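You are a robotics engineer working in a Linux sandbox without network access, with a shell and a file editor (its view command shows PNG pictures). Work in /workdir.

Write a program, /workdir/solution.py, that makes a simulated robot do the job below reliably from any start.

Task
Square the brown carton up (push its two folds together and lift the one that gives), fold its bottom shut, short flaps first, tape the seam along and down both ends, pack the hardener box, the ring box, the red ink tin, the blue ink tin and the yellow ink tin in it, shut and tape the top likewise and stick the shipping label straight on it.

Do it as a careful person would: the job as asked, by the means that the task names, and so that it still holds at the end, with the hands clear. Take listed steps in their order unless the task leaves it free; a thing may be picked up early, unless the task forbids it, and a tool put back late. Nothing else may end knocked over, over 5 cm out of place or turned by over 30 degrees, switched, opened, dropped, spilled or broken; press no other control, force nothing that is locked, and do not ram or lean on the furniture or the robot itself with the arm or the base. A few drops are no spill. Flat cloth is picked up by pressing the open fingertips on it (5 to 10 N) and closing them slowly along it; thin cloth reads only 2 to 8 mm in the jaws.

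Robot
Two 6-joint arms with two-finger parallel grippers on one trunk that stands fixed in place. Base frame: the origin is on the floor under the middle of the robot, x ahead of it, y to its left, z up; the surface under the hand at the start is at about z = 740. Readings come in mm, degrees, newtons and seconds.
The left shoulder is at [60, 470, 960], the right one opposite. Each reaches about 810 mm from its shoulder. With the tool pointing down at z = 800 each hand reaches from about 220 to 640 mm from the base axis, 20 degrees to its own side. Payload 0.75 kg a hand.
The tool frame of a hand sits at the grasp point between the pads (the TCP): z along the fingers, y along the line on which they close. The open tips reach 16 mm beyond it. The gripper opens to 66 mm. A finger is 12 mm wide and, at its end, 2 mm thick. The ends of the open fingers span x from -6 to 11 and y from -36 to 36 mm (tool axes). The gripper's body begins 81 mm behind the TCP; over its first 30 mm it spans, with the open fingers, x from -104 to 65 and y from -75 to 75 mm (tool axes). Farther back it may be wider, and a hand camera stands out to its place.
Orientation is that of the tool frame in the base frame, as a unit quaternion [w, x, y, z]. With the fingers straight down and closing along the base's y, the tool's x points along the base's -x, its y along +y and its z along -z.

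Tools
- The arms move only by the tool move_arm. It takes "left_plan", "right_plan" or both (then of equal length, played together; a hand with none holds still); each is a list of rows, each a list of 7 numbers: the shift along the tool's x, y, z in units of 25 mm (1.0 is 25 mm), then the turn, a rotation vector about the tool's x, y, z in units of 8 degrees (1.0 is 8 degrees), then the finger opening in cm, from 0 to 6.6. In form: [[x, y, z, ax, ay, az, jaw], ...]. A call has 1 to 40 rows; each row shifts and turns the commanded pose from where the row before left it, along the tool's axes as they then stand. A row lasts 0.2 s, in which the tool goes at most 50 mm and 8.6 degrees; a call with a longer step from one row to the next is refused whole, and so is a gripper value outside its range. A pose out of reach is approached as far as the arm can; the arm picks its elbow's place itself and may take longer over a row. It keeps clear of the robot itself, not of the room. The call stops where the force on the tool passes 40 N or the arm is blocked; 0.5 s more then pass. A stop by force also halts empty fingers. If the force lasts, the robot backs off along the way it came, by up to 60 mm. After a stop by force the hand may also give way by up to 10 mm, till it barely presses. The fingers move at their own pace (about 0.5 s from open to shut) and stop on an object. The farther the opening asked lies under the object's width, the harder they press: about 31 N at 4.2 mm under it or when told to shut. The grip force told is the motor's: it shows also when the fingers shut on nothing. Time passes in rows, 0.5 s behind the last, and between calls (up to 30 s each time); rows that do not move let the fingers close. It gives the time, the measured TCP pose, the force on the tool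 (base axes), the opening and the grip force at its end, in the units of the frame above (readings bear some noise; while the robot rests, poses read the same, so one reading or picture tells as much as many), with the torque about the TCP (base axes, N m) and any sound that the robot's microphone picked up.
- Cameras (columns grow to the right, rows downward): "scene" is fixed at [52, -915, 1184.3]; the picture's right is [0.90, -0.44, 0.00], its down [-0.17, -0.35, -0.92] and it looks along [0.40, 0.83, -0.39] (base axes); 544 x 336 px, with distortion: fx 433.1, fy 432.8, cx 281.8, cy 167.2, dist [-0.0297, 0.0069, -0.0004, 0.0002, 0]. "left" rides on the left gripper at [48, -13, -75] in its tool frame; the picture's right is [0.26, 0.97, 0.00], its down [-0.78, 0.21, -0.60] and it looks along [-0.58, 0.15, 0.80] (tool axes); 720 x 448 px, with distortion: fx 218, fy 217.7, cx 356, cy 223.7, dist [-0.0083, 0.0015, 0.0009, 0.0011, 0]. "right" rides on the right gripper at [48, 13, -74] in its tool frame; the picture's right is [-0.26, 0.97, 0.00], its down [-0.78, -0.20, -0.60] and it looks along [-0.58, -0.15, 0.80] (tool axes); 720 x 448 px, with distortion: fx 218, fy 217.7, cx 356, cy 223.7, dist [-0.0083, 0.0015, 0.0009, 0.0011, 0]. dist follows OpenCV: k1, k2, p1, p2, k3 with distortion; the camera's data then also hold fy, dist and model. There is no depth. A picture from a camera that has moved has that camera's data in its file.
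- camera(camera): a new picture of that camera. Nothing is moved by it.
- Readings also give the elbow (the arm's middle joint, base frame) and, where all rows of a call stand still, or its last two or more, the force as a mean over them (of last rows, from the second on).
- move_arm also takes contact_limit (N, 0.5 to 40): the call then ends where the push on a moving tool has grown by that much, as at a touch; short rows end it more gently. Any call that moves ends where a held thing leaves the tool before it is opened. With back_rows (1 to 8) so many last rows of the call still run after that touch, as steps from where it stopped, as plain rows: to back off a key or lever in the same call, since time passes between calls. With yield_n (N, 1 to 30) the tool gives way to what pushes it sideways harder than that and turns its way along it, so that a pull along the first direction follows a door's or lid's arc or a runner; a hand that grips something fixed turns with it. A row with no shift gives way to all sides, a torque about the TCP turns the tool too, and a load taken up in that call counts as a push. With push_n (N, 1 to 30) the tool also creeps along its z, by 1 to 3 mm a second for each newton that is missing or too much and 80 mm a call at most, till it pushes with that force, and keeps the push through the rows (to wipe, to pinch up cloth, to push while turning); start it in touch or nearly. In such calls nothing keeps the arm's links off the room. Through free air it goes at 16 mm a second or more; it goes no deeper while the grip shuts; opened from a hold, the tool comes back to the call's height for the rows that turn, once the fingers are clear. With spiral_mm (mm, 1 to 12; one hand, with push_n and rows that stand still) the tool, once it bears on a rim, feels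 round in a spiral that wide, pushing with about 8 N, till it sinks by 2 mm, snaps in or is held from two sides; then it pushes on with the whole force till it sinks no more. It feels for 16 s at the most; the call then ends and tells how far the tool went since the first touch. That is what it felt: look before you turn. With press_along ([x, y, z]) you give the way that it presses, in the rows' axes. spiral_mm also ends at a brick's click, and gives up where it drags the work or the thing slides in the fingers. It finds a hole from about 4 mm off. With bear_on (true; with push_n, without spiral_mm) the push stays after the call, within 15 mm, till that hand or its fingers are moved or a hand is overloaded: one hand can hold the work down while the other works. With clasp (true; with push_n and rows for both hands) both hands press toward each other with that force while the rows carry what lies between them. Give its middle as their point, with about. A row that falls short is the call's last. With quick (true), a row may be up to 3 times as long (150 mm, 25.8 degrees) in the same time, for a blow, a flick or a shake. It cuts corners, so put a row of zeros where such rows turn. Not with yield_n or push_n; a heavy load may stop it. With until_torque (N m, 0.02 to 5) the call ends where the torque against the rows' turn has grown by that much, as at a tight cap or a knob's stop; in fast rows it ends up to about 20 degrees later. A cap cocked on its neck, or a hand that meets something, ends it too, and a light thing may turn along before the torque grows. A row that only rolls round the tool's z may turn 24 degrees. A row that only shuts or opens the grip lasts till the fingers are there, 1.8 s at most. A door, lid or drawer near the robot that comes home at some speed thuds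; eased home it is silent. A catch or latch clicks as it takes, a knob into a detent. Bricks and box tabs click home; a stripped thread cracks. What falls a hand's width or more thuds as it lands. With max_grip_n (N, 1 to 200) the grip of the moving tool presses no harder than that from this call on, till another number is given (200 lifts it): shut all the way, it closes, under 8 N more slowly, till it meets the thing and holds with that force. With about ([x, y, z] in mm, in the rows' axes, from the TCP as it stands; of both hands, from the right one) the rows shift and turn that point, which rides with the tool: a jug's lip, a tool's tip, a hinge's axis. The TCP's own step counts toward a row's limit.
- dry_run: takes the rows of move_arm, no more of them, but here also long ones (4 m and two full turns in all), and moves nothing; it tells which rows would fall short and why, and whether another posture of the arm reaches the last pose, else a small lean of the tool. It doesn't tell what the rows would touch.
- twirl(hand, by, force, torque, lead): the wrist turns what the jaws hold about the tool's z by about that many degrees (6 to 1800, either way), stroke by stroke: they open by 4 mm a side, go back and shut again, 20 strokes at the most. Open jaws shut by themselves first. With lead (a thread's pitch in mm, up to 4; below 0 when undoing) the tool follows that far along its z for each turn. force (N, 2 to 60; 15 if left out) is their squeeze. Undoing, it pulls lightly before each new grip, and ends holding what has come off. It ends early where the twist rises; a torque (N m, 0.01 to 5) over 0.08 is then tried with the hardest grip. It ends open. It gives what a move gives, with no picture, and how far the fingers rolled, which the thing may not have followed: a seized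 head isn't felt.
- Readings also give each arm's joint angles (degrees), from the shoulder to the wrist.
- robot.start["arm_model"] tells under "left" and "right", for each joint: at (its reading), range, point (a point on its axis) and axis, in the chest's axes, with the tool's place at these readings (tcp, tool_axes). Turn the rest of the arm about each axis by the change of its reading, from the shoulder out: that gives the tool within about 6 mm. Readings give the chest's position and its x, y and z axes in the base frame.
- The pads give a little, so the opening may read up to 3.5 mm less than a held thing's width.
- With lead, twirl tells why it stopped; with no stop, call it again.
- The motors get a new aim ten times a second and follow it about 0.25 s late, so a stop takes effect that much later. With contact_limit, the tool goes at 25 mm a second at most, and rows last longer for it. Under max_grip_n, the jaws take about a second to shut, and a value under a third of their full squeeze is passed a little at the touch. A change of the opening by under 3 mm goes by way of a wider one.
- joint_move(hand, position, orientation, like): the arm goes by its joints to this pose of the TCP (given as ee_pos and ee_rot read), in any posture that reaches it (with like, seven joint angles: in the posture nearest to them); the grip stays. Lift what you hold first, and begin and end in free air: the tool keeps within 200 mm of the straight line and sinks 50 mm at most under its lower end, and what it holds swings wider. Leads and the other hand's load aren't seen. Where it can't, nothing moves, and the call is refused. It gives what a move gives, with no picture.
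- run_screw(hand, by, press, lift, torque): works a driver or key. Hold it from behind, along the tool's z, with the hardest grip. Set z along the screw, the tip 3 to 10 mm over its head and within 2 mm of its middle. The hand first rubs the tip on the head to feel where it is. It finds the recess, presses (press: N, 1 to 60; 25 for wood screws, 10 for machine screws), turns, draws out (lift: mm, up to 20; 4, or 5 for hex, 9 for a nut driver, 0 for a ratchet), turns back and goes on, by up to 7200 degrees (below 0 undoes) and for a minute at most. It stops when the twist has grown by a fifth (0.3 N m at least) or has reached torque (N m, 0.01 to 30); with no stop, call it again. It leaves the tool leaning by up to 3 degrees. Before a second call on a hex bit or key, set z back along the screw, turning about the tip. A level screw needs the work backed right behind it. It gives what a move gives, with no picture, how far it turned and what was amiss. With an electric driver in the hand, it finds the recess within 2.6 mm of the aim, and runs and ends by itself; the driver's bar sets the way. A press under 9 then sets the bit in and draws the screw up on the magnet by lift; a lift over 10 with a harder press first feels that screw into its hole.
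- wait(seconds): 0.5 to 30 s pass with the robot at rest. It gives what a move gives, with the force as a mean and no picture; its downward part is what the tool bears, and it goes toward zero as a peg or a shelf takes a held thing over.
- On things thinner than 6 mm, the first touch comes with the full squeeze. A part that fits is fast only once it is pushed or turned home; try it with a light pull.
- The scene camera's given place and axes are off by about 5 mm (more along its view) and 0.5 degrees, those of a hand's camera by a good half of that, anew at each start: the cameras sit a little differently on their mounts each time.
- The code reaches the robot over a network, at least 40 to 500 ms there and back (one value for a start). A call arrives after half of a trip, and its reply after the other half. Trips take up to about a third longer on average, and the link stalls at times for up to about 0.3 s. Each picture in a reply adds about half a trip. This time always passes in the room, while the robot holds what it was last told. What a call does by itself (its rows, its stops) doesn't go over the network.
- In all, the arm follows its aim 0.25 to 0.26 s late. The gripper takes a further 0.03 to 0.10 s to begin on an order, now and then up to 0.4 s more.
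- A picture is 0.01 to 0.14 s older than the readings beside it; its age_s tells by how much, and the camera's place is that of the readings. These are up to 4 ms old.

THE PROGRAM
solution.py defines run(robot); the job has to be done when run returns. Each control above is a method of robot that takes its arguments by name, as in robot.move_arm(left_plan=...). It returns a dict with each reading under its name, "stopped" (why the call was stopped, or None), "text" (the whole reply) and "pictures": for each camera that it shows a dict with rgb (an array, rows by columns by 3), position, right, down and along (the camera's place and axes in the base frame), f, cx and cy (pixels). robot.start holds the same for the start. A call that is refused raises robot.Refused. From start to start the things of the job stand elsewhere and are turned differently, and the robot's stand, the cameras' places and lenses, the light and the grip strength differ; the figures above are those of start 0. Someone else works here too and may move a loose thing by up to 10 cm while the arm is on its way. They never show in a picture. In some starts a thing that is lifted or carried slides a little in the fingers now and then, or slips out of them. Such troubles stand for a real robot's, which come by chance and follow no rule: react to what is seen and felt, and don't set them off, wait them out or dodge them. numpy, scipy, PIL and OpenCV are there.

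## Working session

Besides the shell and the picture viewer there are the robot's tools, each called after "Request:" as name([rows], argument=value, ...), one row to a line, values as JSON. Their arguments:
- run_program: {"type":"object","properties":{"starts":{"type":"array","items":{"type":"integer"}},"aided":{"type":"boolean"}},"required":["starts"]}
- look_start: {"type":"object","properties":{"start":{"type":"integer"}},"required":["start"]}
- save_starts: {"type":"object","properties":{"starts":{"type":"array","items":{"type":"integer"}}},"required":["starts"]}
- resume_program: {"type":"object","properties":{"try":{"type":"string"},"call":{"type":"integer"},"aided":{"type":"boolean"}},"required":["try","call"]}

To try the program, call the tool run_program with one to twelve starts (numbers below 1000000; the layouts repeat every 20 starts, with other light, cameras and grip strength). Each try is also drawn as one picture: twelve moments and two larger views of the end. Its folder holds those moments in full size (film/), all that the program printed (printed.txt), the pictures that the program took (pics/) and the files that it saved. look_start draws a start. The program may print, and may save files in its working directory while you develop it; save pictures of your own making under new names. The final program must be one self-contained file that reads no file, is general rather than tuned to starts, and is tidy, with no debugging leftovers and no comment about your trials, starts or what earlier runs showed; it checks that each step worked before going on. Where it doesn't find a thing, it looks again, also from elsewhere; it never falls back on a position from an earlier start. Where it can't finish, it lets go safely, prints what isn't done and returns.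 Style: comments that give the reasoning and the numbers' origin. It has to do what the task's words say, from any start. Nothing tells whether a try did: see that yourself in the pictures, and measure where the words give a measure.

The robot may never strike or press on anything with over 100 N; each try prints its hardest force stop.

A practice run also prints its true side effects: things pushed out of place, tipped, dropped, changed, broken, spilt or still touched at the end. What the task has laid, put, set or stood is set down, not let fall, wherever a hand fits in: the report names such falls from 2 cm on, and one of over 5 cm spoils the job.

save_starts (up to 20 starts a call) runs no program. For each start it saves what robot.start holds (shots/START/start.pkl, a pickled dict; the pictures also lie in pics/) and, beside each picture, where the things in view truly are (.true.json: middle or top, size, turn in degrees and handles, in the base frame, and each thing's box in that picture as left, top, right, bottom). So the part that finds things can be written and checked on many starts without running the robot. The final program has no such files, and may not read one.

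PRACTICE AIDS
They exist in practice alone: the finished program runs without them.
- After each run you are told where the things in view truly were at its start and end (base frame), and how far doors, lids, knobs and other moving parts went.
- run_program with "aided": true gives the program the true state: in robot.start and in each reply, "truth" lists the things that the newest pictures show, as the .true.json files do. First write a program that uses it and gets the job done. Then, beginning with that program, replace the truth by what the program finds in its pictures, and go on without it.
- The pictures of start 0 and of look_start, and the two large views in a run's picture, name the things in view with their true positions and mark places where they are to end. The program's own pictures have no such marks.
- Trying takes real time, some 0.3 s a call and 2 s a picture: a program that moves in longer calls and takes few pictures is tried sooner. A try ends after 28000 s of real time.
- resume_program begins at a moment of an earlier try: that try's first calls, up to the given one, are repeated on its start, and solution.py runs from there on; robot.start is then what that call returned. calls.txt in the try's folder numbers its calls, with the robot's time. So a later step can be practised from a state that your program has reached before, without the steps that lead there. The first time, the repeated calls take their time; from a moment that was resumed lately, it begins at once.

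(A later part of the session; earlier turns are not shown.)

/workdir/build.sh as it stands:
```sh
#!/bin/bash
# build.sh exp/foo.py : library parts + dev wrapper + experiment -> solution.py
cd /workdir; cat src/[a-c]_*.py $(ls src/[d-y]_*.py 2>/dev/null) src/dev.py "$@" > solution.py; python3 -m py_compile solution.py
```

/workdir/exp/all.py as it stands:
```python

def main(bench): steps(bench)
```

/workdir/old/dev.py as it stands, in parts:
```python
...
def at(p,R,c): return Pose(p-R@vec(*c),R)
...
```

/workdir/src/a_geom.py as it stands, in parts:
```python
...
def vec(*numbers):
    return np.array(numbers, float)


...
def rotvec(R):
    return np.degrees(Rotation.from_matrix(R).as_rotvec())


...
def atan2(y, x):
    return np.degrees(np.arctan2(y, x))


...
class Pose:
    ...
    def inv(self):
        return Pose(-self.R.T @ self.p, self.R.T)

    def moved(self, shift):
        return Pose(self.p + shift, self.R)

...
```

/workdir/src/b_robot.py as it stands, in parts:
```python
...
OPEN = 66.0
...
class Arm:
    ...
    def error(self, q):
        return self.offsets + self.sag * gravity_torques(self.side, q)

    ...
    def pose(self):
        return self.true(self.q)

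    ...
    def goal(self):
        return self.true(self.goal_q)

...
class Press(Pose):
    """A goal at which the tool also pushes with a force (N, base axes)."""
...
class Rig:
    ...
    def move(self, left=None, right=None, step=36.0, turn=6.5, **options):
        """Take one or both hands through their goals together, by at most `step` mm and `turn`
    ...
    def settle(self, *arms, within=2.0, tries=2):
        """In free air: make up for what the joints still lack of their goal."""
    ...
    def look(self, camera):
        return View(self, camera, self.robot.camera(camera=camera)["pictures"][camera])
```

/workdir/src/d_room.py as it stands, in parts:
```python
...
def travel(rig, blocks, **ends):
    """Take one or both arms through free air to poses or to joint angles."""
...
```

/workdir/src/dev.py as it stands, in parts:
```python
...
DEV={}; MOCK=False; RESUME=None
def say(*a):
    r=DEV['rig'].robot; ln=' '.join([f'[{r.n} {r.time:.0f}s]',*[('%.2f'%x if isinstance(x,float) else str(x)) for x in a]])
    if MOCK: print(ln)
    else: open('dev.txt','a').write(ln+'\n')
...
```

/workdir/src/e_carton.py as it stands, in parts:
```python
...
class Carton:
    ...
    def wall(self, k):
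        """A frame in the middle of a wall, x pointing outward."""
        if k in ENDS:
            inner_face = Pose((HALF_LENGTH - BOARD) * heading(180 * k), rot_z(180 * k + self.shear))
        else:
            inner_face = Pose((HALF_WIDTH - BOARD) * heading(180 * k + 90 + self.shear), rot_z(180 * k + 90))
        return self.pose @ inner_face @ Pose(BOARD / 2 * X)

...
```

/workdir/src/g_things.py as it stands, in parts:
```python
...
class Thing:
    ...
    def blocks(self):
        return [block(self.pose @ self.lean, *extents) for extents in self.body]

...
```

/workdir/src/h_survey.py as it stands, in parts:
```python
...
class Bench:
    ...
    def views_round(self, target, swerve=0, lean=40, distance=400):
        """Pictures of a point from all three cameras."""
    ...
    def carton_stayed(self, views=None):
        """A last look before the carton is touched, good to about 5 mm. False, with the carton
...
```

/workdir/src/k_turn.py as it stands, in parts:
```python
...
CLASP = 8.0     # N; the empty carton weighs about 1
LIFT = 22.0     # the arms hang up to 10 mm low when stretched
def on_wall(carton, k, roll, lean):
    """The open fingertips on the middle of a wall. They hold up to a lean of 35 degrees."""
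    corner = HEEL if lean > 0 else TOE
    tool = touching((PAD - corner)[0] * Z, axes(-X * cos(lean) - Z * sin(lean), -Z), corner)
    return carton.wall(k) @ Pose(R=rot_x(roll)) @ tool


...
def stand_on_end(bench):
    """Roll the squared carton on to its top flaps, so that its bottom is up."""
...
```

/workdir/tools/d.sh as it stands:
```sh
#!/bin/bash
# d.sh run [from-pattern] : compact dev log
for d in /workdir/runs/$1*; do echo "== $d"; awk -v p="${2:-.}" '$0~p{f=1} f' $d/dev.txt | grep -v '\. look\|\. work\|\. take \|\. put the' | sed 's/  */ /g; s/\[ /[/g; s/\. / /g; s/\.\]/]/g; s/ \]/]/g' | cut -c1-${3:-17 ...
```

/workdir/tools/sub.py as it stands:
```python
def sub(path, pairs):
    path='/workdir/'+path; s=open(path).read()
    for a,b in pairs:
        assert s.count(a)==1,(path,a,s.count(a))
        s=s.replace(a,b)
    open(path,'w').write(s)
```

View /workdir/runs/059_start14/film.png

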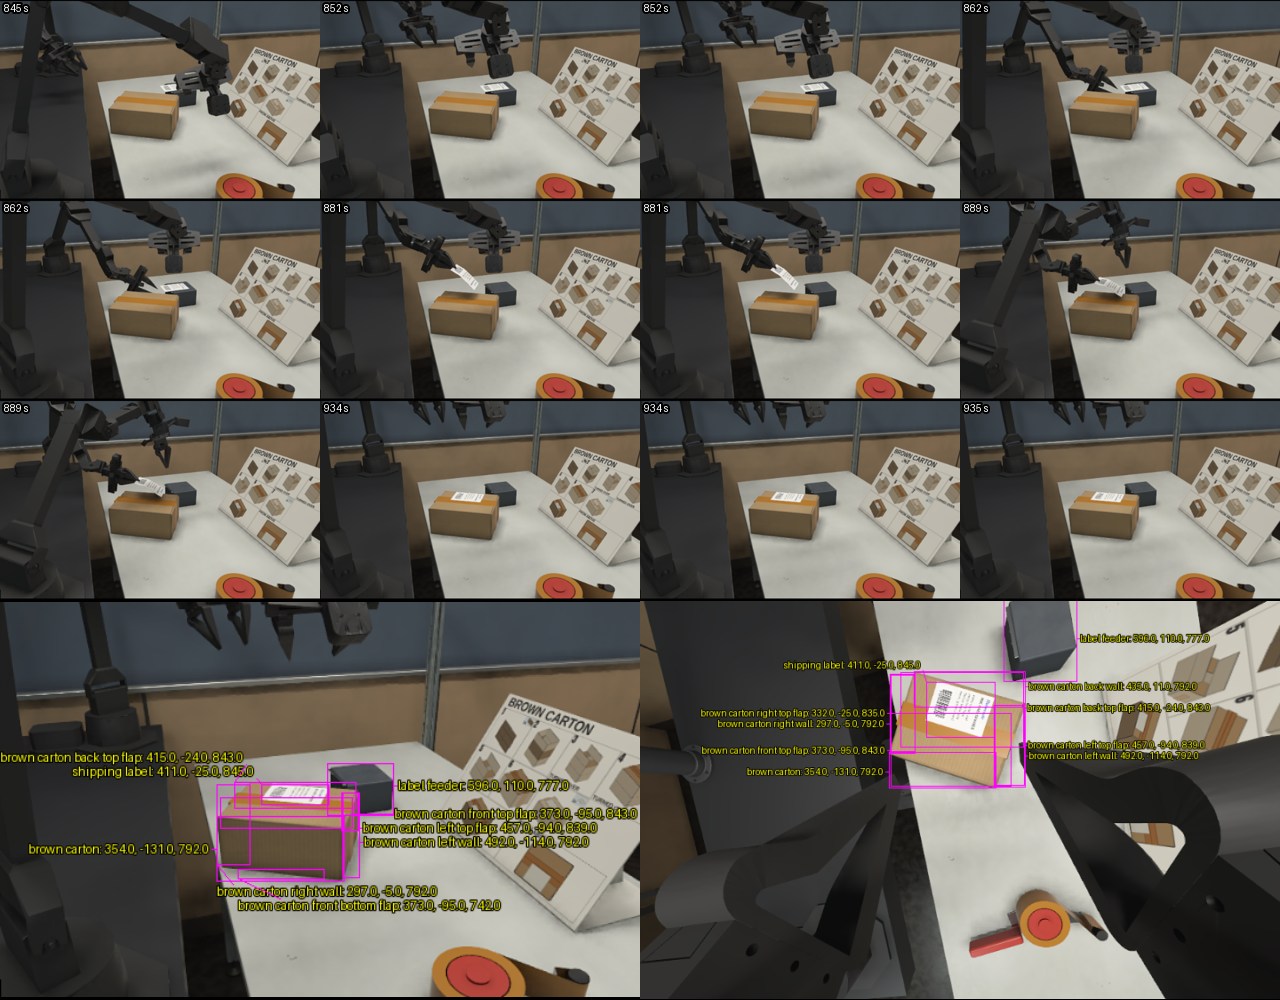

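```bash
cd /workdir; cat > final.sh <<'E'
#!/bin/bash
# final.sh : the clean program -> solution.py
cd /workdir; cat src/[a-y]_*.py | grep -vE '^\s*(note|tell|trace|ishow|gshow|lshow|say|checkpoint)\(.*\)$' > solution.py
python3 -m py_compile solution.py; grep -nE '\b(note|tell|trace|ishow|gshow|lshow|say|checkpoint)\(' solution.py; python3 -m pyflakes solution.py 2>/dev/null; wc -l solution.py
E
chmod +x final.sh; ./final.sh; ./build.sh exp/all.py
```

```text
2482 solution.py
```

Request:
run_program(starts=[20,21], aided=true)

```text
start 20: the program ran to its end; ended at 356 s after 215 calls; force stops 0; side effects: sp carton front bottom is still touched; picture: runs/060_start20/film.png
truly, at the start (base frame, mm): brown carton middle [351.0, -196.0, 742.0], turned -81.0 degrees; hardener box middle [546.0, 180.0, 756.0], turned 146.0 degrees; brown carton inside top [307.0, -203.0, 823.0], turned -81.0 degrees; ring box middle [474.0, -13.0, 752.0], turned -91.0 degrees; ink tin middle [317.0, -1.0, 760.0], turned 49.0 degrees; ink tin middle [433.0, 123.0, 760.0], turned 107.0 degrees; ink tin middle [365.0, 266.0, 760.0], turned -114.0 degrees; shipping label middle [560.0, 13.0, 815.0], turned -89.0 degrees; brown carton left wall middle [347.0, -166.0, 748.0], turned to 2.0 degrees (shut 90.0, open 0.0); brown carton left top flap middle [433.0, -153.0, 748.0], turned to 0.0 degrees (shut 90.0, open 0.0); brown carton left bottom flap middle [260.0, -180.0, 748.0], turned to 0.0 degrees (shut 90.0, open 0.0); brown carton front top flap middle [442.0, -182.0, 742.0], turned to 0.0 degrees (shut 90.0, open 0.0); brown carton front bottom flap middle [261.0, -210.0, 742.0], turned to 0.0 degrees (shut 90.0, open 0.0); brown carton back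 wall middle [376.0, -354.0, 751.0], turned to 178.0 degrees (shut 90.0, open 0.0); brown carton back top flap middle [466.0, -340.0, 751.0], turned to 0.0 degrees (shut 90.0, open 0.0); brown carton back bottom flap middle [286.0, -368.0, 751.0], turned to 0.0 degrees (shut 90.0, open 0.0)
truly, at the end (base frame, mm): brown carton middle [322.0, -84.0, 785.0], turned -72.0 degrees; hardener box middle [539.0, 352.0, 756.0], turned 146.0 degrees; brown carton inside top [311.0, -88.0, 878.0], turned -72.0 degrees; ring box middle [404.0, 371.0, 752.0], turned -92.0 degrees; ink tin middle [316.0, 354.0, 760.0], turned 50.0 degrees; ink tin middle [466.0, 294.0, 760.0], turned 157.0 degrees; shipping label middle [560.0, 13.0, 815.0], turned -89.0 degrees; brown carton right bottom flap middle [309.0, -212.0, 893.0], turned to 0.0 degrees (shut 90.0, open 0.0); brown carton back bottom flap middle [301.0, -102.0, 971.0], turned to 0.0 degrees (shut 90.0, open 0.0); brown carton back wall middle [382.0, -76.0, 938.0], turned to 93.8 degrees (shut 90.0, open 0.0); brown carton right wall middle [387.0, -186.0, 862.0], turned to 86.2 degrees (shut 90.0, open 0.0); brown carton back top flap middle [463.0, -49.0, 905.0], turned to 0.0 degrees (shut 90.0, open 0.0); brown carton left wall middle [317.0, 26.0, 862.0], turned to 86.2 degrees (shut 90.0, open 0.0); brown carton left top flap middle [395.0, 52.0, 830.0], turned to 0.0 degrees (shut 90.0, open 0.0); brown carton left bottom flap middle [240.0, 1.0, 893.0], turned to 0.0 degrees (shut 90.0, open 0.0); brown carton right top flap middle [464.0, -162.0, 830.0], turned to -1.1 degrees (shut 90.0, open 0.0)
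truly, parts that move: brown carton left wall turns from 90 (shut) to 0 (open) degrees: 2 at the start, 2 to 114.8 on the way, 86.2 at the end; brown carton left top flap turns from 90 (shut) to 0 (open) degrees: 0 at the start, 0 to 0.1 on the way, 0 at the end; brown carton left bottom flap turns from 90 (shut) to 0 (open) degrees: 0 at the start, 0 to 0 on the way, 0 at the end; brown carton front top flap turns from 90 (shut) to 0 (open) degrees: 0 at the start, 0 to 7 on the way, 2.9 at the end; brown carton front bottom flap turns from 90 (shut) to 0 (open) degrees: 0 at the start, 0 to 1.6 on the way, 1.6 at the end; brown carton back wall turns from 90 (shut) to 0 (open) degrees: 178 at the start, 45 to 178 on the way, 93.8 at the end; brown carton back top flap turns from 90 (shut) to 0 (open) degrees: 0 at the start, 0 to 0 on the way, 0 at the end; brown carton back bottom flap turns from 90 (shut) to 0 (open) degrees: 0 at the start, 0 to 0 on the way, 0 at the end
Trouble: the carton does not stand as it should.
Trouble: the carton does not stand as it should.
Trouble: the carton does not stand as it should.
NOT DONE stood

start 21: the program ran to its end; ended at 501 s after 325 calls; force stops 0; side effects: none; picture: runs/060_start21/film.png
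truly, at the start (base frame, mm): brown carton middle [470.0, -99.0, 742.0], turned -68.0 degrees; hardener box middle [440.0, 152.0, 756.0], turned 86.0 degrees; brown carton inside top [429.0, -115.0, 823.0], turned -68.0 degrees; ring box middle [560.0, 288.0, 752.0], turned -149.0 degrees; ink tin middle [316.0, 87.0, 760.0], turned 7.0 degrees; ink tin middle [337.0, 169.0, 760.0], turned -21.0 degrees; ink tin middle [353.0, 308.0, 760.0], turned 129.0 degrees; shipping label middle [599.0, 119.0, 815.0], turned -73.0 degrees; brown carton left bottom flap middle [378.0, -103.0, 748.0], turned to 0.0 degrees (shut 90.0, open 0.0); brown carton front bottom flap middle [385.0, -132.0, 742.0], turned to 0.0 degrees (shut 90.0, open 0.0); brown carton left wall middle [459.0, -71.0, 748.0], turned to 2.0 degrees (shut 90.0, open 0.0); brown carton back bottom flap middle [444.0, -281.0, 751.0], turned to 0.0 degrees (shut 90.0, open 0.0); brown carton left top flap middle [540.0, -38.0, 748.0], turned to 0.0 degrees (shut 90.0, open 0.0); brown carton front top flap middle [555.0, -65.0, 742.0], turned to 0.0 degrees (shut 90.0, open 0.0); brown carton back wall middle [529.0, -247.0, 751.0], turned to 178.0 degrees (shut 90.0, open 0.0); brown carton right bottom flap middle [459.0, -308.0, 745.0], turned to -0.0 degrees (shut 90.0, open 0.0)
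truly, at the end (base frame, mm): brown carton middle [331.0, -154.0, 871.0], turned -22.0 degrees; hardener box middle [424.0, 223.0, 756.0], turned 36.0 degrees; brown carton inside top [361.0, -78.0, 916.0], turned -22.0 degrees; ring box middle [560.0, 288.0, 752.0], turned -149.0 degrees; shipping label middle [599.0, 119.0, 815.0], turned -73.0 degrees; brown carton left bottom flap middle [297.0, -54.0, 913.0], turned to 97.5 degrees (shut 90.0, open 0.0); brown carton front bottom flap middle [343.0, -123.0, 946.0], turned to 53.5 degrees (shut 90.0, open 0.0); red tape gun middle [486.0, -452.0, 769.0], turned 14.0 degrees; brown carton back bottom flap middle [385.0, -35.0, 946.0], turned to 53.5 degrees (shut 90.0, open 0.0); brown carton left wall middle [260.0, -37.0, 871.0], turned to 87.6 degrees (shut 90.0, open 0.0); brown carton right bottom flap middle [431.0, -104.0, 916.0], turned to 92.5 degrees (shut 90.0, open 0.0); brown carton back wall middle [398.0, -4.0, 871.0], turned to 92.4 degrees (shut 90.0, open 0.0); brown carton left top flap middle [260.0, -37.0, 784.0], turned to 0.0 degrees (shut 90.0, open 0.0); brown carton right wall middle [468.0, -121.0, 871.0], turned to 87.6 degrees (shut 90.0, open 0.0); brown carton front top flap middle [331.0, -153.0, 780.0], turned to 1.1 degrees (shut 90.0, open 0.0); brown carton back top flap middle [397.0, -5.0, 780.0], turned to 1.1 degrees (shut 90.0, open 0.0)
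truly, parts that move: brown carton left bottom flap turns from 90 (shut) to 0 (open) degrees: 0 at the start, 0 to 164.4 on the way, 97.5 at the end; brown carton front bottom flap turns from 90 (shut) to 0 (open) degrees: 0 at the start, -0.6 to 90.7 on the way, 53.5 at the end; brown carton left wall turns from 90 (shut) to 0 (open) degrees: 2 at the start, 2 to 113.7 on the way, 87.6 at the end; brown carton back bottom flap turns from 90 (shut) to 0 (open) degrees: 0 at the start, 0 to 90.7 on the way, 53.5 at the end; brown carton left top flap turns from 90 (shut) to 0 (open) degrees: 0 at the start, 0 to 0 on the way, 0 at the end; brown carton front top flap turns from 90 (shut) to 0 (open) degrees: 0 at the start, 0 to 1.6 on the way, 1.1 at the end; brown carton back wall turns from 90 (shut) to 0 (open) degrees: 178 at the start, 45 to 178 on the way, 92.4 at the end; brown carton right bottom flap turns from 90 (shut) to 0 (open) degrees: -0 at the start, -0 to 160.5 on the way, 92.5 at the end
Trouble: the right arm does not reach [ 537. -131. 1127.] ([ 28.  45.  12.  24.  99. -33.]).
Trouble: the right arm does not reach [ 536. -132. 1134.] ([ 27.  45.  12.  25.  98. -33.]).
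Trouble: the right arm does not reach [ 537. -131. 1131.] ([ 27.  45.  12.  24.  98. -33.]).
NOT DONE taped
```

```bash
cd /workdir; for d in runs/060*; do echo == $d; grep -E 'CHECKPOINT|TROUBLE|stopped|Traceback|Error' $d/dev.txt | cut -c1-220; done
```

```text
== runs/060_start20
[26 50s] CHECKPOINT survey wall=47
[103 157s] CHECKPOINT clear wall=120
[143 221s] CHECKPOINT square wall=174
[169 269s] TROUBLE line  done stand_on_end turn_over sight_standing sight_carton <run_path>.Trouble: the carton does not stand as it should
[191 311s] TROUBLE line  done stand_on_end turn_over carton_stayed sight_carton <run_path>.Trouble: the carton does not stand as it should
[213 350s] TROUBLE line  done stand_on_end turn_over carton_stayed sight_carton <run_path>.Trouble: the carton does not stand as it should
== runs/060_start21
[26 51s] CHECKPOINT survey wall=47
[76 116s] CHECKPOINT clear wall=93
[115 182s] CHECKPOINT square wall=146
[138 225s] CHECKPOINT stood wall=181
[147 242s] stopped: stopped in row 3 (right hand): the held thing left the tool; the commanded pose is now the measured one
[148 244s] stopped: stopped in row 3 (right hand): the held thing left the tool; the commanded pose is now the measured one
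[156 259s] CHECKPOINT short wall=213
[184 298s] CHECKPOINT long wall=241
[217 342s] TROUBLE line  done tape_end tape_seam roll move <run_path>.Trouble: the right arm does not reach [ 537. -131. 1127.] ([ 28.  45.  12.  24.  99. -33.])
[264 408s] TROUBLE line  done tape_end tape_seam roll move <run_path>.Trouble: the right arm does not reach [ 536. -132. 1134.] ([ 27.  45.  12.  25.  98. -33.])
[311 475s] TROUBLE line  done tape_end tape_seam roll move <run_path>.Trouble: the right arm does not reach [ 537. -131. 1131.] ([ 27.  45.  12.  24.  98. -33.])
```

```bash
cd /workdir; tools/d.sh 060_start20 'CHECKPOINT clear' | head -32; tools/d.sh 060_start21 'CHECKPOINT square' | grep -v heard | head -42
```

```text
== /workdir/runs/060_start20
[103 157s] CHECKPOINT clear wall=120
[103 157s]  square the carton up 15.90 P[360 -120 740]z[0.0, 0.0, 1.0]y-80
[103 157s]  slide the carton along 8.45 P[-88 -2 21]z[0.52, 0.15, -0.84]y-164 [65 46 69 0 32 -0]
[103 157s]  slide the carton along 24.50 P[200 -1 28]z[-0.01, 0.09, -1.0]y-85 [14 8 127 -0 40 0]
[107 162s]  carton 0.79 [0.6 -5.4 0]
[116 174s]  carton 0.82 [-2.8 -4.4 0]
[126 187s] rise: L err[-1.4 1.2 0.6] F[-6 22 6] w64 R err[-2.8 8 -0.7] F[6 -15 -2] w66 | C[372 -193 753] y-78.3 W 6/6 B 0 0 0? 0 T 0 -0 0? 0?
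[129 196s] rise: L err[-0.6 0 0.9] F[-1 5 8] w64 R err[2.2 -4.2 -0.7] F[-6 -7 13] w66 | C[358 -125 826] y-78.7 W 86/86 B 0 0 0? 0 T 0 -0 0? 0
[132 199s] alone: L err[-0.4 -1.6 1.9] F[3 -3 -3] w64 R err[2.5 -3.6 -0.5] F[-4 -5 13] w66 | C[358 -125 824] y-78.5 W 85/85 B 0 0 0? 0 T 0 -0 0? 0
[134 203s] 115: L err[-1.6 -0.9 1.8] F[3 -2 -3] w64 R err[0.7 3.4 1.7] F[-4 0 8] w66 | C[350 -85 816] y-78.5 W 115/115 B 0 0 0? 0 T 0? -0 0? 0
[137 212s] over: L err[-2.4 -0 1.8] F[2 -2 -2] w64 R err[7 -5.1 2.4] F[-4 -6 7] w66 | C[351 -78 808] y-77.1 W 115/135 B 0 0 0 0 T 0? -0 0 0
[142 220s]  carton 0.81 [362 -126 -79 91]
[142 220s] squared: L err[-1.8 1.2 -0.3] F[0 -1 -2] w64 R err[0.5 -4.8 0.8] F[4 1 1] w66 | C[362 -128 824] y-78.5 W 90/90 B 0 0 0? 0 T 0 -0 0? 0
[143 221s] CHECKPOINT square wall=174
[143 221s]  tape the carton 22.85 [370 -105 -22]
[143 221s]  stand the carton on end 19.77
[151 236s]  carton still 0.55 [-2.3 -1.7 0.3]
[155 241s] clasp: L err[-1.2 -0.6 0.7] F[-2 9 3] w64 R err[-1.7 0.9 0.2] F[4 -6 -2] w66 | C[362 -128 824] y-78.5 W 90?/90? B 0? 0? 0? 0? T 0? -0? 0? 0?
[156 247s] over: L err[-1.6 -2.1 6.2] F[-3 5 7] w65 R err[-0.7 -1.6 0.2] F[-2 -8 5] w66 | C[362 -128 824] y-78.5 W 90?/90? B 0? 0? 0? 0? T 0? -0? 0? 0?
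[157 251s]  place [350 -75 -72]
[165 264s]  carton 0.14 [344 -86 -71 -2 -0 0 -0 -1]
[165 264s]  carton 0.19 [335 -64 -73 -5 33 9 -4 -4]
[169 269s]  carton 0.15 [347 -67 -69 -3 0 0 -3 -5]
[169 269s]  carton 0.14 [345 -62 13 6 20 14 6 20]
[169 269s] TROUBLE line done stand_on_end turn_over sight_standing sight_carton <run_path>.Trouble: the carton does not stand as it should
[171 275s]  tape the carton 22.85 [370 -105 -22]
[171 275s]  stand the carton on end 19.77
[179 295s]  carton still 0.04 [3.7 3.3 1.9]
[187 306s]  carton 0.08 [-9.4 2 1.2]
[187 306s]  carton 0.11 [-29 31.1 -3.5]
[191 311s]  carton 0.09 [2.5 -0.7 7.1]
== /workdir/runs/060_start21
[115 182s] CHECKPOINT square wall=146
[115 182s]  tape the carton 24.71 [370 -90 -22]
[115 182s]  stand the carton on end 20.97
[123 196s]  carton still 0.52 [-1 -0.5 1.1]
[127 202s] clasp: L err[0.5 0.2 -0.9] F[-4 9 2] w66 R err[-0 1.2 1.6] F[-0 -9 -1] w66 | C[383 -69 824] y-80.8 W 91?/91? B 0? 0? 0? 0? T 0? -0? 1? 0?
[128 207s] over: L err[-2.4 -1.3 -1] F[-4 6 2] w66 R err[-4.8 -0.9 -4.7] F[-3 -7 0] w66 | C[383 -69 824] y-80.8 W 91?/91? B 0? 0? 0? 0? T 0? -0? 1? 0?
[129 211s]  place [350 -75 -72]
[137 223s]  carton 0.87 [345 -74 -75 2 -0 -1 -0 0]
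[137 223s] seen: L err[-0.7 2.2 -1] F[0 -1 -3] w66 R err[1.1 -4.1 -3.6] F[0 0 -3] w66 | C[346 -74 871] y-74.0 W 92/92 B 0 0 0 0 T 0 -0 1 0
[138 225s] CHECKPOINT stood wall=181
[138 225s]  tape the carton 24.71 [370 -90 -22]
[138 225s]  fold the short flaps 20.25
[142 233s]  carton still 0.95 [1.2 0.3 1.1]
[145 240s] in: L err[2 1.2 2.1] F[1 0 3] w66 R err[2.7 -0.5 2.6] F[1 -1 5] w66 | C[346 -74 871] y-74.0 W 92/92 B 0 0 0 0 T 0 -0 1 0
[147 242s] stopped: stopped in row 3 (right hand): the held thing left the tool; the commanded pose is now the measured one
[148 244s] stopped: stopped in row 3 (right hand): the held thing left the tool; the commanded pose is now the measured one
[149 245s] pinched: L err[-0.4 -3.9 3.2] F[6 -9 1] w15 R err[-0.3 2.5 3.3] F[2 5 -1] w15 | C[346 -74 871] y-74.0 W 92?/92? B 0? 0? 0? 0? T 0? -0? 1? 0?
[150 250s] carried: L err[5.1 0.3 5.3] F[-1 7 -0] w15 R err[-2.8 2.6 5.1] F[-7 -3 0] w15 | C[346 -74 871] y-74.0 W 92?/92? B 0? 0? 0? 0? T 0? -0? 1? 0?
[155 257s]  carton 0.86 [370 -86 -22 0 96 90 0 -1]
[155 257s] seen: L err[-2.9 2.9 8.8] F[0 -2 2] w66 R err[-1.4 -1.3 7.4] F[4 1 3] w66 | C[370 -86 871] y-22.1 W 90/90 B 98 93 -1 0 T 0 -0 1 0
[156 259s] CHECKPOINT short wall=213
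[156 259s]  bend the long flaps 18.00
[163 273s]  carton still 0.79 [0.4 -0.3 0.5]
[178 288s] bent: L err[-4.5 -2.5 -1.2] F[-2 -3 6] w0 R err[-1.2 0.7 -0.7] F[1 1 5] w0 | C[370 -86 871] y-22.1 W 90?/90? B 98? 93? -1? 0? T 0? -0? 1? 0?
[183 296s]  carton 0.81 [371 -83 -22 -0 96 90 45 47]
[183 296s] seen: L err[-1.7 2.4 4.9] F[3 -4 2] w0 R err[-0.6 -2 3.1] F[-1 1 -2] w0 | C[372 -84 871] y-21.9 W 90/90 B 98 92 47 48 T 0 -0 0 1
[184 298s] CHECKPOINT long wall=241
[187 302s]  tape gun 0.86 [-1.5 -5.9 0]
[196 312s]  gun in hand 0.88 [-205.5 33.6 18.5] 57.08 [122.5 33.6 165.5] [0 0 0]
[200 321s]  carton still 0.79 [0.5 -1.8 0.1]
[211 330s]  gun in hand 0.79 [-210 33.2 19] 57.47 [123.2 31.7 170.7] [-1 -3.2 -0.5]
[212 332s] [132 -14 94]: L err[-0 -1.1 0.5] F[-2 -1 22] w64 R err[2.1 -3.4 -9.3] F[-1 0 -7] w22 | C[372 -84 871] y-21.6 W 90/90? B 98 94 90 90 T 0 -0? 0? 1?
[215 336s] [106 -14 94]: L err[-0.2 -1.2 0.4] F[-2 -1 23] w64 R err[1.3 -0.3 0.1] F[15 4 -2] w23 | C[372 -84 871] y-21.6 W 90?/90? B 98? 94? 90? 90? T 0? -0? 0? 1?
[216 340s] [106 42 94]: L err[-0.4 -1.2 0.4] F[-1 -1 22] w64 R err[-2 0.6 6.3] F[-3 -8 -10] w24 | C[372 -84 871] y-21.6 W 90?/90? B 98? 94? 90? 90? T 0? -0? 0? 1?
[217 342s] [128 42 94]: L err[-0.3 -1.3 0.4] F[-1 -1 21] w64 R err[-1.5 0.6 7.1] F[-4 -1 -5] w22 | C[372 -84 871] y-21.6 W 90?/90? B 98? 94? 90? 90? T 0? -0? 0? 1?
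[217 342s] TROUBLE line done tape_end tape_seam roll move <run_path>.Trouble: the right arm does not reach [537 -131 1127] ([28 45 12 24 99 -33])
[227 363s] gun down: L err[-0.4 0.5 2.9] F[2 -2 -1] w66 R err[-1.5 6.5 -1.2] F[-3 1 0] w22 | C[372 -84 871] y-21.6 W 90?/90? B 98? 94? 90? 90? T 0? -0? 0? 1?
[231 366s]  tape gun 0.84 [3.3 11.9 0]
[234 368s]  tape gun 0.88 [0.1 -0.1 0]
[243 379s]  gun in hand 0.93 [-206.5 33.6 19.2] 55.62 [126.7 33.9 163.4] [-1 -3.2 -0.5]
[247 387s]  carton still 0.77 [-0 -0.8 -0.1]
```

View /workdir/runs/060_start20/film.png

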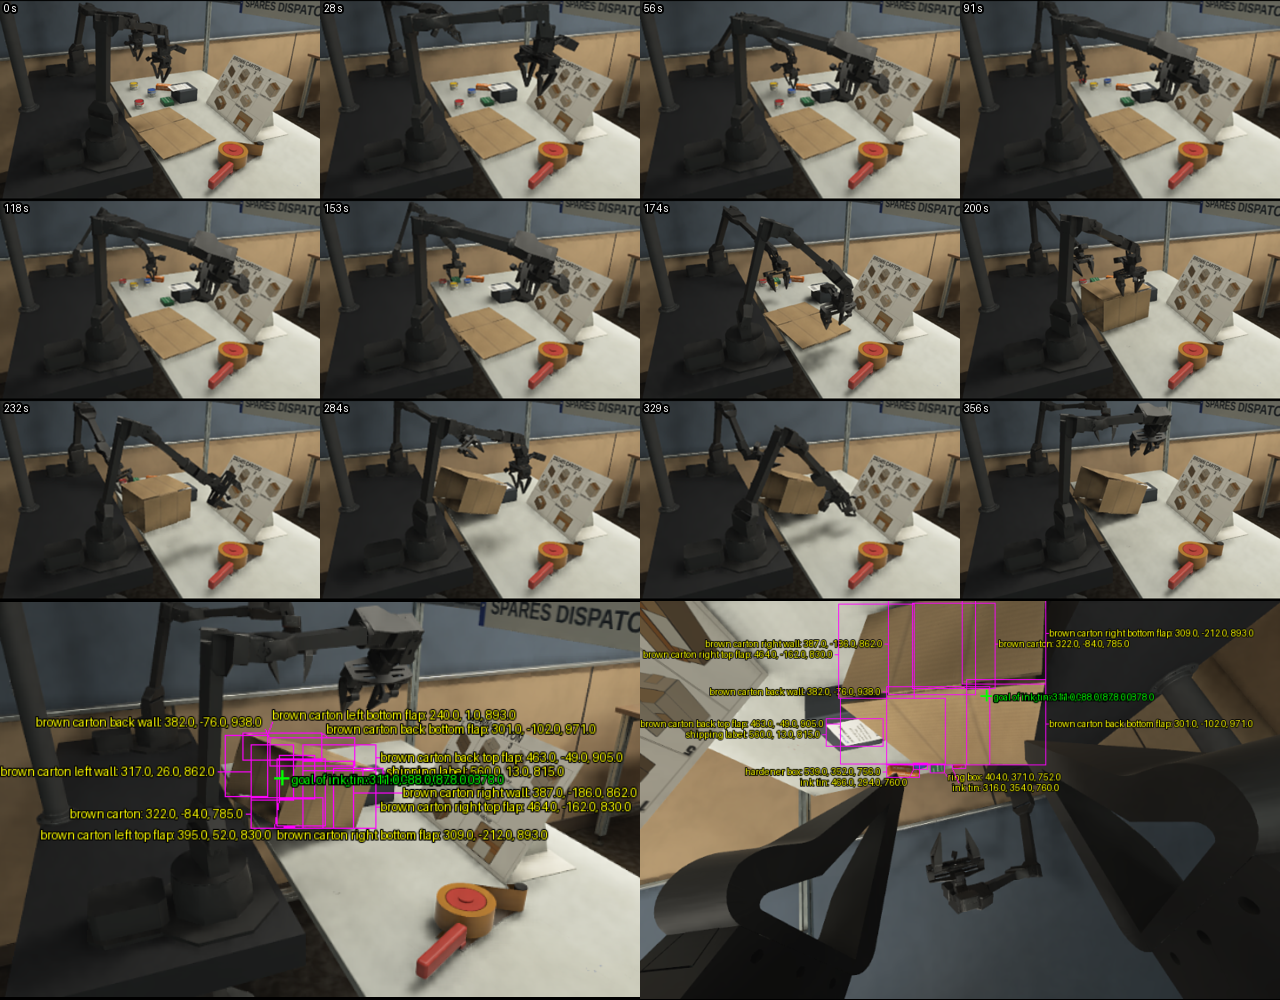

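```bash
cd /workdir; cat >> src/dev.py <<'E'
def cshow(tag,want=None,cam='scene'):
    """true pose of the carton against a wanted one"""
    if MOCK: return
    rig=DEV['rig']; rig.look(cam); T={t['name']:t for t in rig.robot.fresh}
    P={k[13:]:DEV['G']@vec(*t['centre']) for k,t in T.items() if k.startswith('brown carton')}
    s=tag
    for a in rig.arms.values(): s+=f' {a.side[0].upper()} err{a.pose.p-a.goal.p} rot{rotvec(a.goal.R.T@a.pose.R).round()} F{a.force.round()}'
    for w in ('right','back','left','front'):
        if w+' top flap' in P and w+' bottom flap' in P:
            d=P[w+' bottom flap']-P[w+' top flap']; s+=f' axis el {atan2(d[2],np.hypot(*d[:2])):.0f}'; break
    if want: s+=f' (want {np.degrees(np.arcsin(want.pose.R[2,2])):.0f})'+''.join(f' {w[0]}{(want.pose.inv()@P[w+" wall"]).round()}' for w in ('left','right','back') if w+' wall' in P)
    say(s,'W',*[T[k]['now'] for k in ('brown carton right wall',) if k in T])
E
cat > exp/r2.py <<'E'

RESUME='060_start20/ck_square.pkl'
def turn_over(bench, stages, clasps):
    rig, ways, outward, start = bench.rig, {}, {}, {}
    say('clasps',{s:c[:5] for s,c in clasps.items()})
    for side, (k, _, roll, first, last, q) in clasps.items():
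        way = [Press(on_wall(stage, k, roll, lean), -CLASP * stage.wall(k).R[:, 0])
               for stage, lean in zip(stages, np.linspace(first, last, len(stages)))]
        ways[side] = [Press(way[0].moved(-LIFT * Z), way[0].force), *way, Press(way[-1].moved(-LIFT * Z), way[-1].force)]
        outward[side] = stages[-1].wall(k).R[:, 0]
        start[side] = q - rig.arms[side].error(q)
        rig.arms[side].jaw = OPEN
    travel(rig, bench.blocks(), **start)
    if not bench.carton_stayed():
        return False
    rig.move(step=10, **{side: way[0].moved(-1.5 * way[0].force) for side, way in ways.items()})
    rig.settle(rig.left, rig.right)
    rig.move(step=5, **{side: [way[0].moved(0), way[0]] for side, way in ways.items()})
    cshow("clasp",bench.carton)
    for k,st in enumerate(stages):
        rig.move(step=15, turn=4, **{side: way[k+1] for side, way in ways.items()}); cshow(f'st{k}',st)
    bench.carton = stages[-1].at(*stages[-1].place)
    rig.move(step=4, **{side: [way[-1]] for side, way in ways.items()}); cshow('down',bench.carton)
    rig.move(step=4, **{side: [way[-1].moved(0), way[-1].moved(25 * outward[side])] for side, way in ways.items()}); cshow('off',bench.carton)
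    bench.views_round(bench.carton.pose.p); cshow('away',bench.carton)
    return True
def main(bench): stand_on_end(bench)
E
./build.sh exp/r2.py
```

```text
(no output)
```

Request:
resume_program(try="060_start20", call=143, aided=true)

```text
start 20: the program ran to its end; ended at 246 s after 19 calls; force stops 0; side effects: sp carton right is still touched; sp carton left is still touched; picture: runs/061_start20/film.png
truly, at the start (base frame, mm): brown carton middle [351.0, -196.0, 742.0], turned -81.0 degrees; hardener box middle [546.0, 180.0, 756.0], turned 146.0 degrees; brown carton inside top [307.0, -203.0, 823.0], turned -81.0 degrees; ring box middle [474.0, -13.0, 752.0], turned -91.0 degrees; ink tin middle [317.0, -1.0, 760.0], turned 49.0 degrees; ink tin middle [433.0, 123.0, 760.0], turned 107.0 degrees; ink tin middle [365.0, 266.0, 760.0], turned -114.0 degrees; shipping label middle [560.0, 13.0, 815.0], turned -89.0 degrees; brown carton left wall middle [347.0, -166.0, 748.0], turned to 2.0 degrees (shut 90.0, open 0.0); brown carton left top flap middle [433.0, -153.0, 748.0], turned to 0.0 degrees (shut 90.0, open 0.0); brown carton left bottom flap middle [260.0, -180.0, 748.0], turned to 0.0 degrees (shut 90.0, open 0.0); brown carton front top flap middle [442.0, -182.0, 742.0], turned to 0.0 degrees (shut 90.0, open 0.0); brown carton front bottom flap middle [261.0, -210.0, 742.0], turned to 0.0 degrees (shut 90.0, open 0.0); brown carton back wall middle [376.0, -354.0, 751.0], turned to 178.0 degrees (shut 90.0, open 0.0); brown carton back top flap middle [466.0, -340.0, 751.0], turned to 0.0 degrees (shut 90.0, open 0.0); brown carton back bottom flap middle [286.0, -368.0, 751.0], turned to 0.0 degrees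 (shut 90.0, open 0.0)
truly, at the end (base frame, mm): brown carton middle [320.0, -119.0, 825.0], turned -76.0 degrees; brown carton inside top [322.0, -118.0, 919.0], turned -76.0 degrees; brown carton left wall middle [332.0, -2.0, 896.0], turned to 88.7 degrees (shut 90.0, open 0.0); brown carton right wall middle [387.0, -219.0, 897.0], turned to 88.7 degrees (shut 90.0, open 0.0); brown carton right bottom flap middle [314.0, -237.0, 941.0], turned to 0.0 degrees (shut 90.0, open 0.0); brown carton left bottom flap middle [259.0, -20.0, 939.0], turned to 0.0 degrees (shut 90.0, open 0.0); brown carton left top flap middle [406.0, 17.0, 852.0], turned to 0.0 degrees (shut 90.0, open 0.0); brown carton right top flap middle [461.0, -200.0, 854.0], turned to -0.0 degrees (shut 90.0, open 0.0); brown carton back wall middle [399.0, -101.0, 967.0], turned to 91.3 degrees (shut 90.0, open 0.0); brown carton back bottom flap middle [323.0, -121.0, 1013.0], turned to 0.0 degrees (shut 90.0, open 0.0); brown carton front bottom flap middle [243.0, -138.0, 871.0], turned to 0.1 degrees (shut 90.0, open 0.0); brown carton back top flap middle [476.0, -82.0, 922.0], turned to 0.0 degrees (shut 90.0, open 0.0); brown carton front top flap middle [397.0, -100.0, 780.0], turned to 0.4 degrees (shut 90.0, open 0.0); label feeder middle [586.0, 14.0, 777.0], turned -89.0 degrees; carton leaflet middle [761.0, -305.0, 873.0], turned -93.0 degrees; red tape gun middle [472.0, -602.0, 769.0], turned 25.0 degrees
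truly, parts that move: brown carton left wall turns from 90 (shut) to 0 (open) degrees: 2 at the start, 2 to 114.8 on the way, 88.7 at the end; brown carton left top flap turns from 90 (shut) to 0 (open) degrees: 0 at the start, 0 to 0 on the way, 0 at the end; brown carton left bottom flap turns from 90 (shut) to 0 (open) degrees: 0 at the start, 0 to 0 on the way, 0 at the end; brown carton front top flap turns from 90 (shut) to 0 (open) degrees: 0 at the start, 0 to 0.4 on the way, 0.4 at the end; brown carton front bottom flap turns from 90 (shut) to 0 (open) degrees: 0 at the start, 0 to 0.1 on the way, 0.1 at the end; brown carton back wall turns from 90 (shut) to 0 (open) degrees: 178 at the start, 45 to 178 on the way, 91.3 at the end; brown carton back top flap turns from 90 (shut) to 0 (open) degrees: 0 at the start, 0 to 0 on the way, 0 at the end; brown carton back bottom flap turns from 90 (shut) to 0 (open) degrees: 0 at the start, 0 to 0 on the way, 0 at the end
Traceback (most recent call last):
  File "solution.py", line 2606, in run
  File "solution.py", line 2679, in main
  File "solution.py", line 1804, in stand_on_end
  File "solution.py", line 2673, in turn_over
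  File "solution.py", line 2645, in cshow
KeyError: 'centre'
```

```bash
cd /workdir; tools/d.sh 061 . 230
```

```text
== /workdir/runs/061_start20
[143 221s]  tape the carton 22.85 [370 -105 -22]
[143 221s]  stand the carton on end 19.77
[143 221s] clasps {'left': (1, 19.0, 30, 18, 18), 'right': (0, np.float64(18.42477388401801), -15, 33, 33)}
[151 236s]  carton still 0.57 [-1.7 -1.7 0.4]
[156 241s] clasp L err[-0.7 -0.4 -0.2] rot[-0 0 -0] F[-3 10 3] R err[-2 1.3 1] rot[0 -0 -0] F[4 -6 -2] axis el 0 (want 0) l[-111 1 1] r[112 1 0] b[1 82 1] W 89.90
[158 242s] st0 L err[-2.9 -0.2 -3.7] rot[1 -0 -0] F[1 4 -6] R err[-2.2 1.6 -0.6] rot[-0 -0 0] F[3 -6 -4] axis el 1 (want 0) l[-112 -4 3] r[112 -2 1] b[1 79 1] W 88.70
[160 244s] st1 L err[-3.8 -0.9 -3.2] rot[1 0 -0] F[-1 3 -5] R err[-1 0.7 -0.2] rot[-0 -0 0] F[0 -7 -4] axis el 15 (want 15) l[-111 -4 3] r[113 -1 -2] b[2 79 0] W 88.10
[162 246s] Traceback (most recent call last):
 File "solution.py", line 2606, in run
 File "solution.py", line 2679, in main
 File "solution.py", line 1804, in stand_on_end
 File "solution.py", line 2673, in turn_over
 File "solution.py", line 2645, in cshow
KeyError: 'centre'
```

```bash
cd /workdir; sed -i "s/for k,t in T.items() if k.startswith('brown carton')}/for k,t in T.items() if k.startswith('brown carton') and 'centre' in t}/" src/dev.py; ./build.sh exp/r2.py
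```

```text
(no output)
```

Request:
resume_program(try="060_start20", call=143, aided=true)

```text
start 20: the program ran to its end; ended at 270 s after 40 calls; force stops 0; side effects: none; picture: runs/062_start20/film.png
truly, at the start (base frame, mm): brown carton middle [351.0, -196.0, 742.0], turned -81.0 degrees; hardener box middle [546.0, 180.0, 756.0], turned 146.0 degrees; brown carton inside top [307.0, -203.0, 823.0], turned -81.0 degrees; ring box middle [474.0, -13.0, 752.0], turned -91.0 degrees; ink tin middle [317.0, -1.0, 760.0], turned 49.0 degrees; ink tin middle [433.0, 123.0, 760.0], turned 107.0 degrees; ink tin middle [365.0, 266.0, 760.0], turned -114.0 degrees; shipping label middle [560.0, 13.0, 815.0], turned -89.0 degrees; brown carton left wall middle [347.0, -166.0, 748.0], turned to 2.0 degrees (shut 90.0, open 0.0); brown carton left top flap middle [433.0, -153.0, 748.0], turned to 0.0 degrees (shut 90.0, open 0.0); brown carton left bottom flap middle [260.0, -180.0, 748.0], turned to 0.0 degrees (shut 90.0, open 0.0); brown carton front top flap middle [442.0, -182.0, 742.0], turned to 0.0 degrees (shut 90.0, open 0.0); brown carton front bottom flap middle [261.0, -210.0, 742.0], turned to 0.0 degrees (shut 90.0, open 0.0); brown carton back wall middle [376.0, -354.0, 751.0], turned to 178.0 degrees (shut 90.0, open 0.0); brown carton back top flap middle [466.0, -340.0, 751.0], turned to 0.0 degrees (shut 90.0, open 0.0); brown carton back bottom flap middle [286.0, -368.0, 751.0], turned to 0.0 degrees (shut 90.0, open 0.0)
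truly, at the end (base frame, mm): brown carton middle [362.0, -48.0, 742.0], turned -72.0 degrees; brown carton inside top [319.0, -61.0, 823.0], turned -72.0 degrees; ring box middle [404.0, 371.0, 752.0], turned -92.0 degrees; ink tin middle [316.0, 354.0, 760.0], turned 50.0 degrees; shipping label middle [560.0, 13.0, 815.0], turned -89.0 degrees; brown carton back bottom flap middle [285.0, -108.0, 902.0], turned to 0.0 degrees (shut 90.0, open 0.0); brown carton back wall middle [372.0, -80.0, 902.0], turned to 102.3 degrees (shut 90.0, open 0.0); brown carton left wall middle [333.0, 43.0, 822.0], turned to 77.7 degrees (shut 90.0, open 0.0); brown carton left bottom flap middle [250.0, 16.0, 822.0], turned to 0.0 degrees (shut 90.0, open 0.0); brown carton right bottom flap middle [317.0, -196.0, 822.0], turned to 1.5 degrees (shut 90.0, open 0.0); brown carton right wall middle [401.0, -170.0, 821.0], turned to 77.7 degrees (shut 90.0, open 0.0); brown carton left top flap middle [416.0, 69.0, 822.0], turned to -0.0 degrees (shut 90.0, open 0.0); brown carton back top flap middle [459.0, -52.0, 902.0], turned to 0.0 degrees (shut 90.0, open 0.0); brown carton right top flap middle [484.0, -144.0, 821.0], turned to -0.3 degrees (shut 90.0, open 0.0); brown carton front bottom flap middle [275.0, -75.0, 742.0], turned to 0.1 degrees (shut 90.0, open 0.0); brown carton front top flap middle [449.0, -20.0, 743.0], turned to 1.2 degrees (shut 90.0, open 0.0)
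truly, parts that move: brown carton left wall turns from 90 (shut) to 0 (open) degrees: 2 at the start, 2 to 90.5 on the way, 77.7 at the end; brown carton left top flap turns from 90 (shut) to 0 (open) degrees: 0 at the start, 0 to 0 on the way, -0 at the end; brown carton left bottom flap turns from 90 (shut) to 0 (open) degrees: 0 at the start, 0 to 0 on the way, 0 at the end; brown carton front top flap turns from 90 (shut) to 0 (open) degrees: 0 at the start, 0 to 5.2 on the way, 1.2 at the end; brown carton front bottom flap turns from 90 (shut) to 0 (open) degrees: 0 at the start, 0 to 0.1 on the way, 0.1 at the end; brown carton back wall turns from 90 (shut) to 0 (open) degrees: 178 at the start, 89.5 to 178 on the way, 102.3 at the end; brown carton back top flap turns from 90 (shut) to 0 (open) degrees: 0 at the start, 0 to 0 on the way, 0 at the end; brown carton back bottom flap turns from 90 (shut) to 0 (open) degrees: 0 at the start, 0 to 0 on the way, 0 at the end
```

```bash
cd /workdir; tools/d.sh 062 'st1' 230
```

```text
== /workdir/runs/062_start20
[160 244s] st1 L err[-4.1 -1.1 -4.2] rot[1 0 -0] F[0 2 -5] R err[-1.6 0.4 0.2] rot[-0 -0 0] F[0 -7 -4] axis el 15 (want 15) l[-111 -4 2] r[112 -0 -1] b[2 79 0] W 88.10
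[162 245s] st2 L err[-3.5 -1.4 -3.8] rot[0 0 0] F[1 2 -5] R err[-2.1 -0.3 -0.5] rot[-0 -0 0] F[1 -6 -4] axis el 30 (want 30) l[-111 -5 1] r[113 -1 -1] b[2 79 -0] W 88.50
[164 247s] st3 L err[-4.6 -0.6 -3] rot[0 0 0] F[-0 1 -4] R err[-3.5 0.1 -2.4] rot[-1 0 0] F[2 -6 -2] axis el 42 (want 45) l[-111 -5 -1] r[112 -3 -4] b[2 78 1] W 88.70
[166 248s] st4 L err[-3.1 -0.8 -2.8] rot[0 0 0] F[1 1 -4] R err[-3.5 -0.7 -4] rot[-1 1 0] F[-2 -6 -1] axis el 29 (want 60) l[-111 -5 -19] r[113 -0 -23] b[3 67 22] W 87.70
[168 250s] st5 L err[-3.3 -1 -2] rot[0 0 0] F[-1 3 1] R err[-3.2 -0.5 -2.7] rot[-1 0 0] F[-2 -7 1] axis el 40 (want 75) l[-111 -4 -21] r[113 3 -24] b[3 66 24] W 86.90
[170 252s] st6 L err[-3.7 -1.7 0.6] rot[0 0 0] F[-0 4 4] R err[-4.6 -1.2 -5.1] rot[-1 1 0] F[-2 -7 1] axis el 23 (want 90) l[-114 5 -32] r[109 10 -30] b[10 38 44] W 79.20
[172 254s] down L err[-0.6 0.3 0.1] rot[-0 0 0] F[-4 9 3] R err[-8.6 1 -5.3] rot[-2 1 -0] F[3 -6 2] axis el 6 (want 90) l[-116 15 -40] r[107 15 -24] b[9 23 48] W 75.50
[174 256s] off L err[-2.4 0.3 -1.4] rot[0 0 0] F[2 -3 -3] R err[-2.4 -2.7 -3.7] rot[-1 0 0] F[-4 -1 2] axis el 0 (want 90) l[-120 18 -48] r[104 17 -50] b[9 17 32] W 77.70
[183 270s] away L err[-1.8 1.3 -2.1] rot[0 1 0] F[-2 2 -3] R err[0.8 -2.4 -2.7] rot[-1 -1 0] F[4 1 3] axis el 0 (want 90) l[-120 18 -48] r[104 17 -50] b[9 17 32] W 77.70
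```

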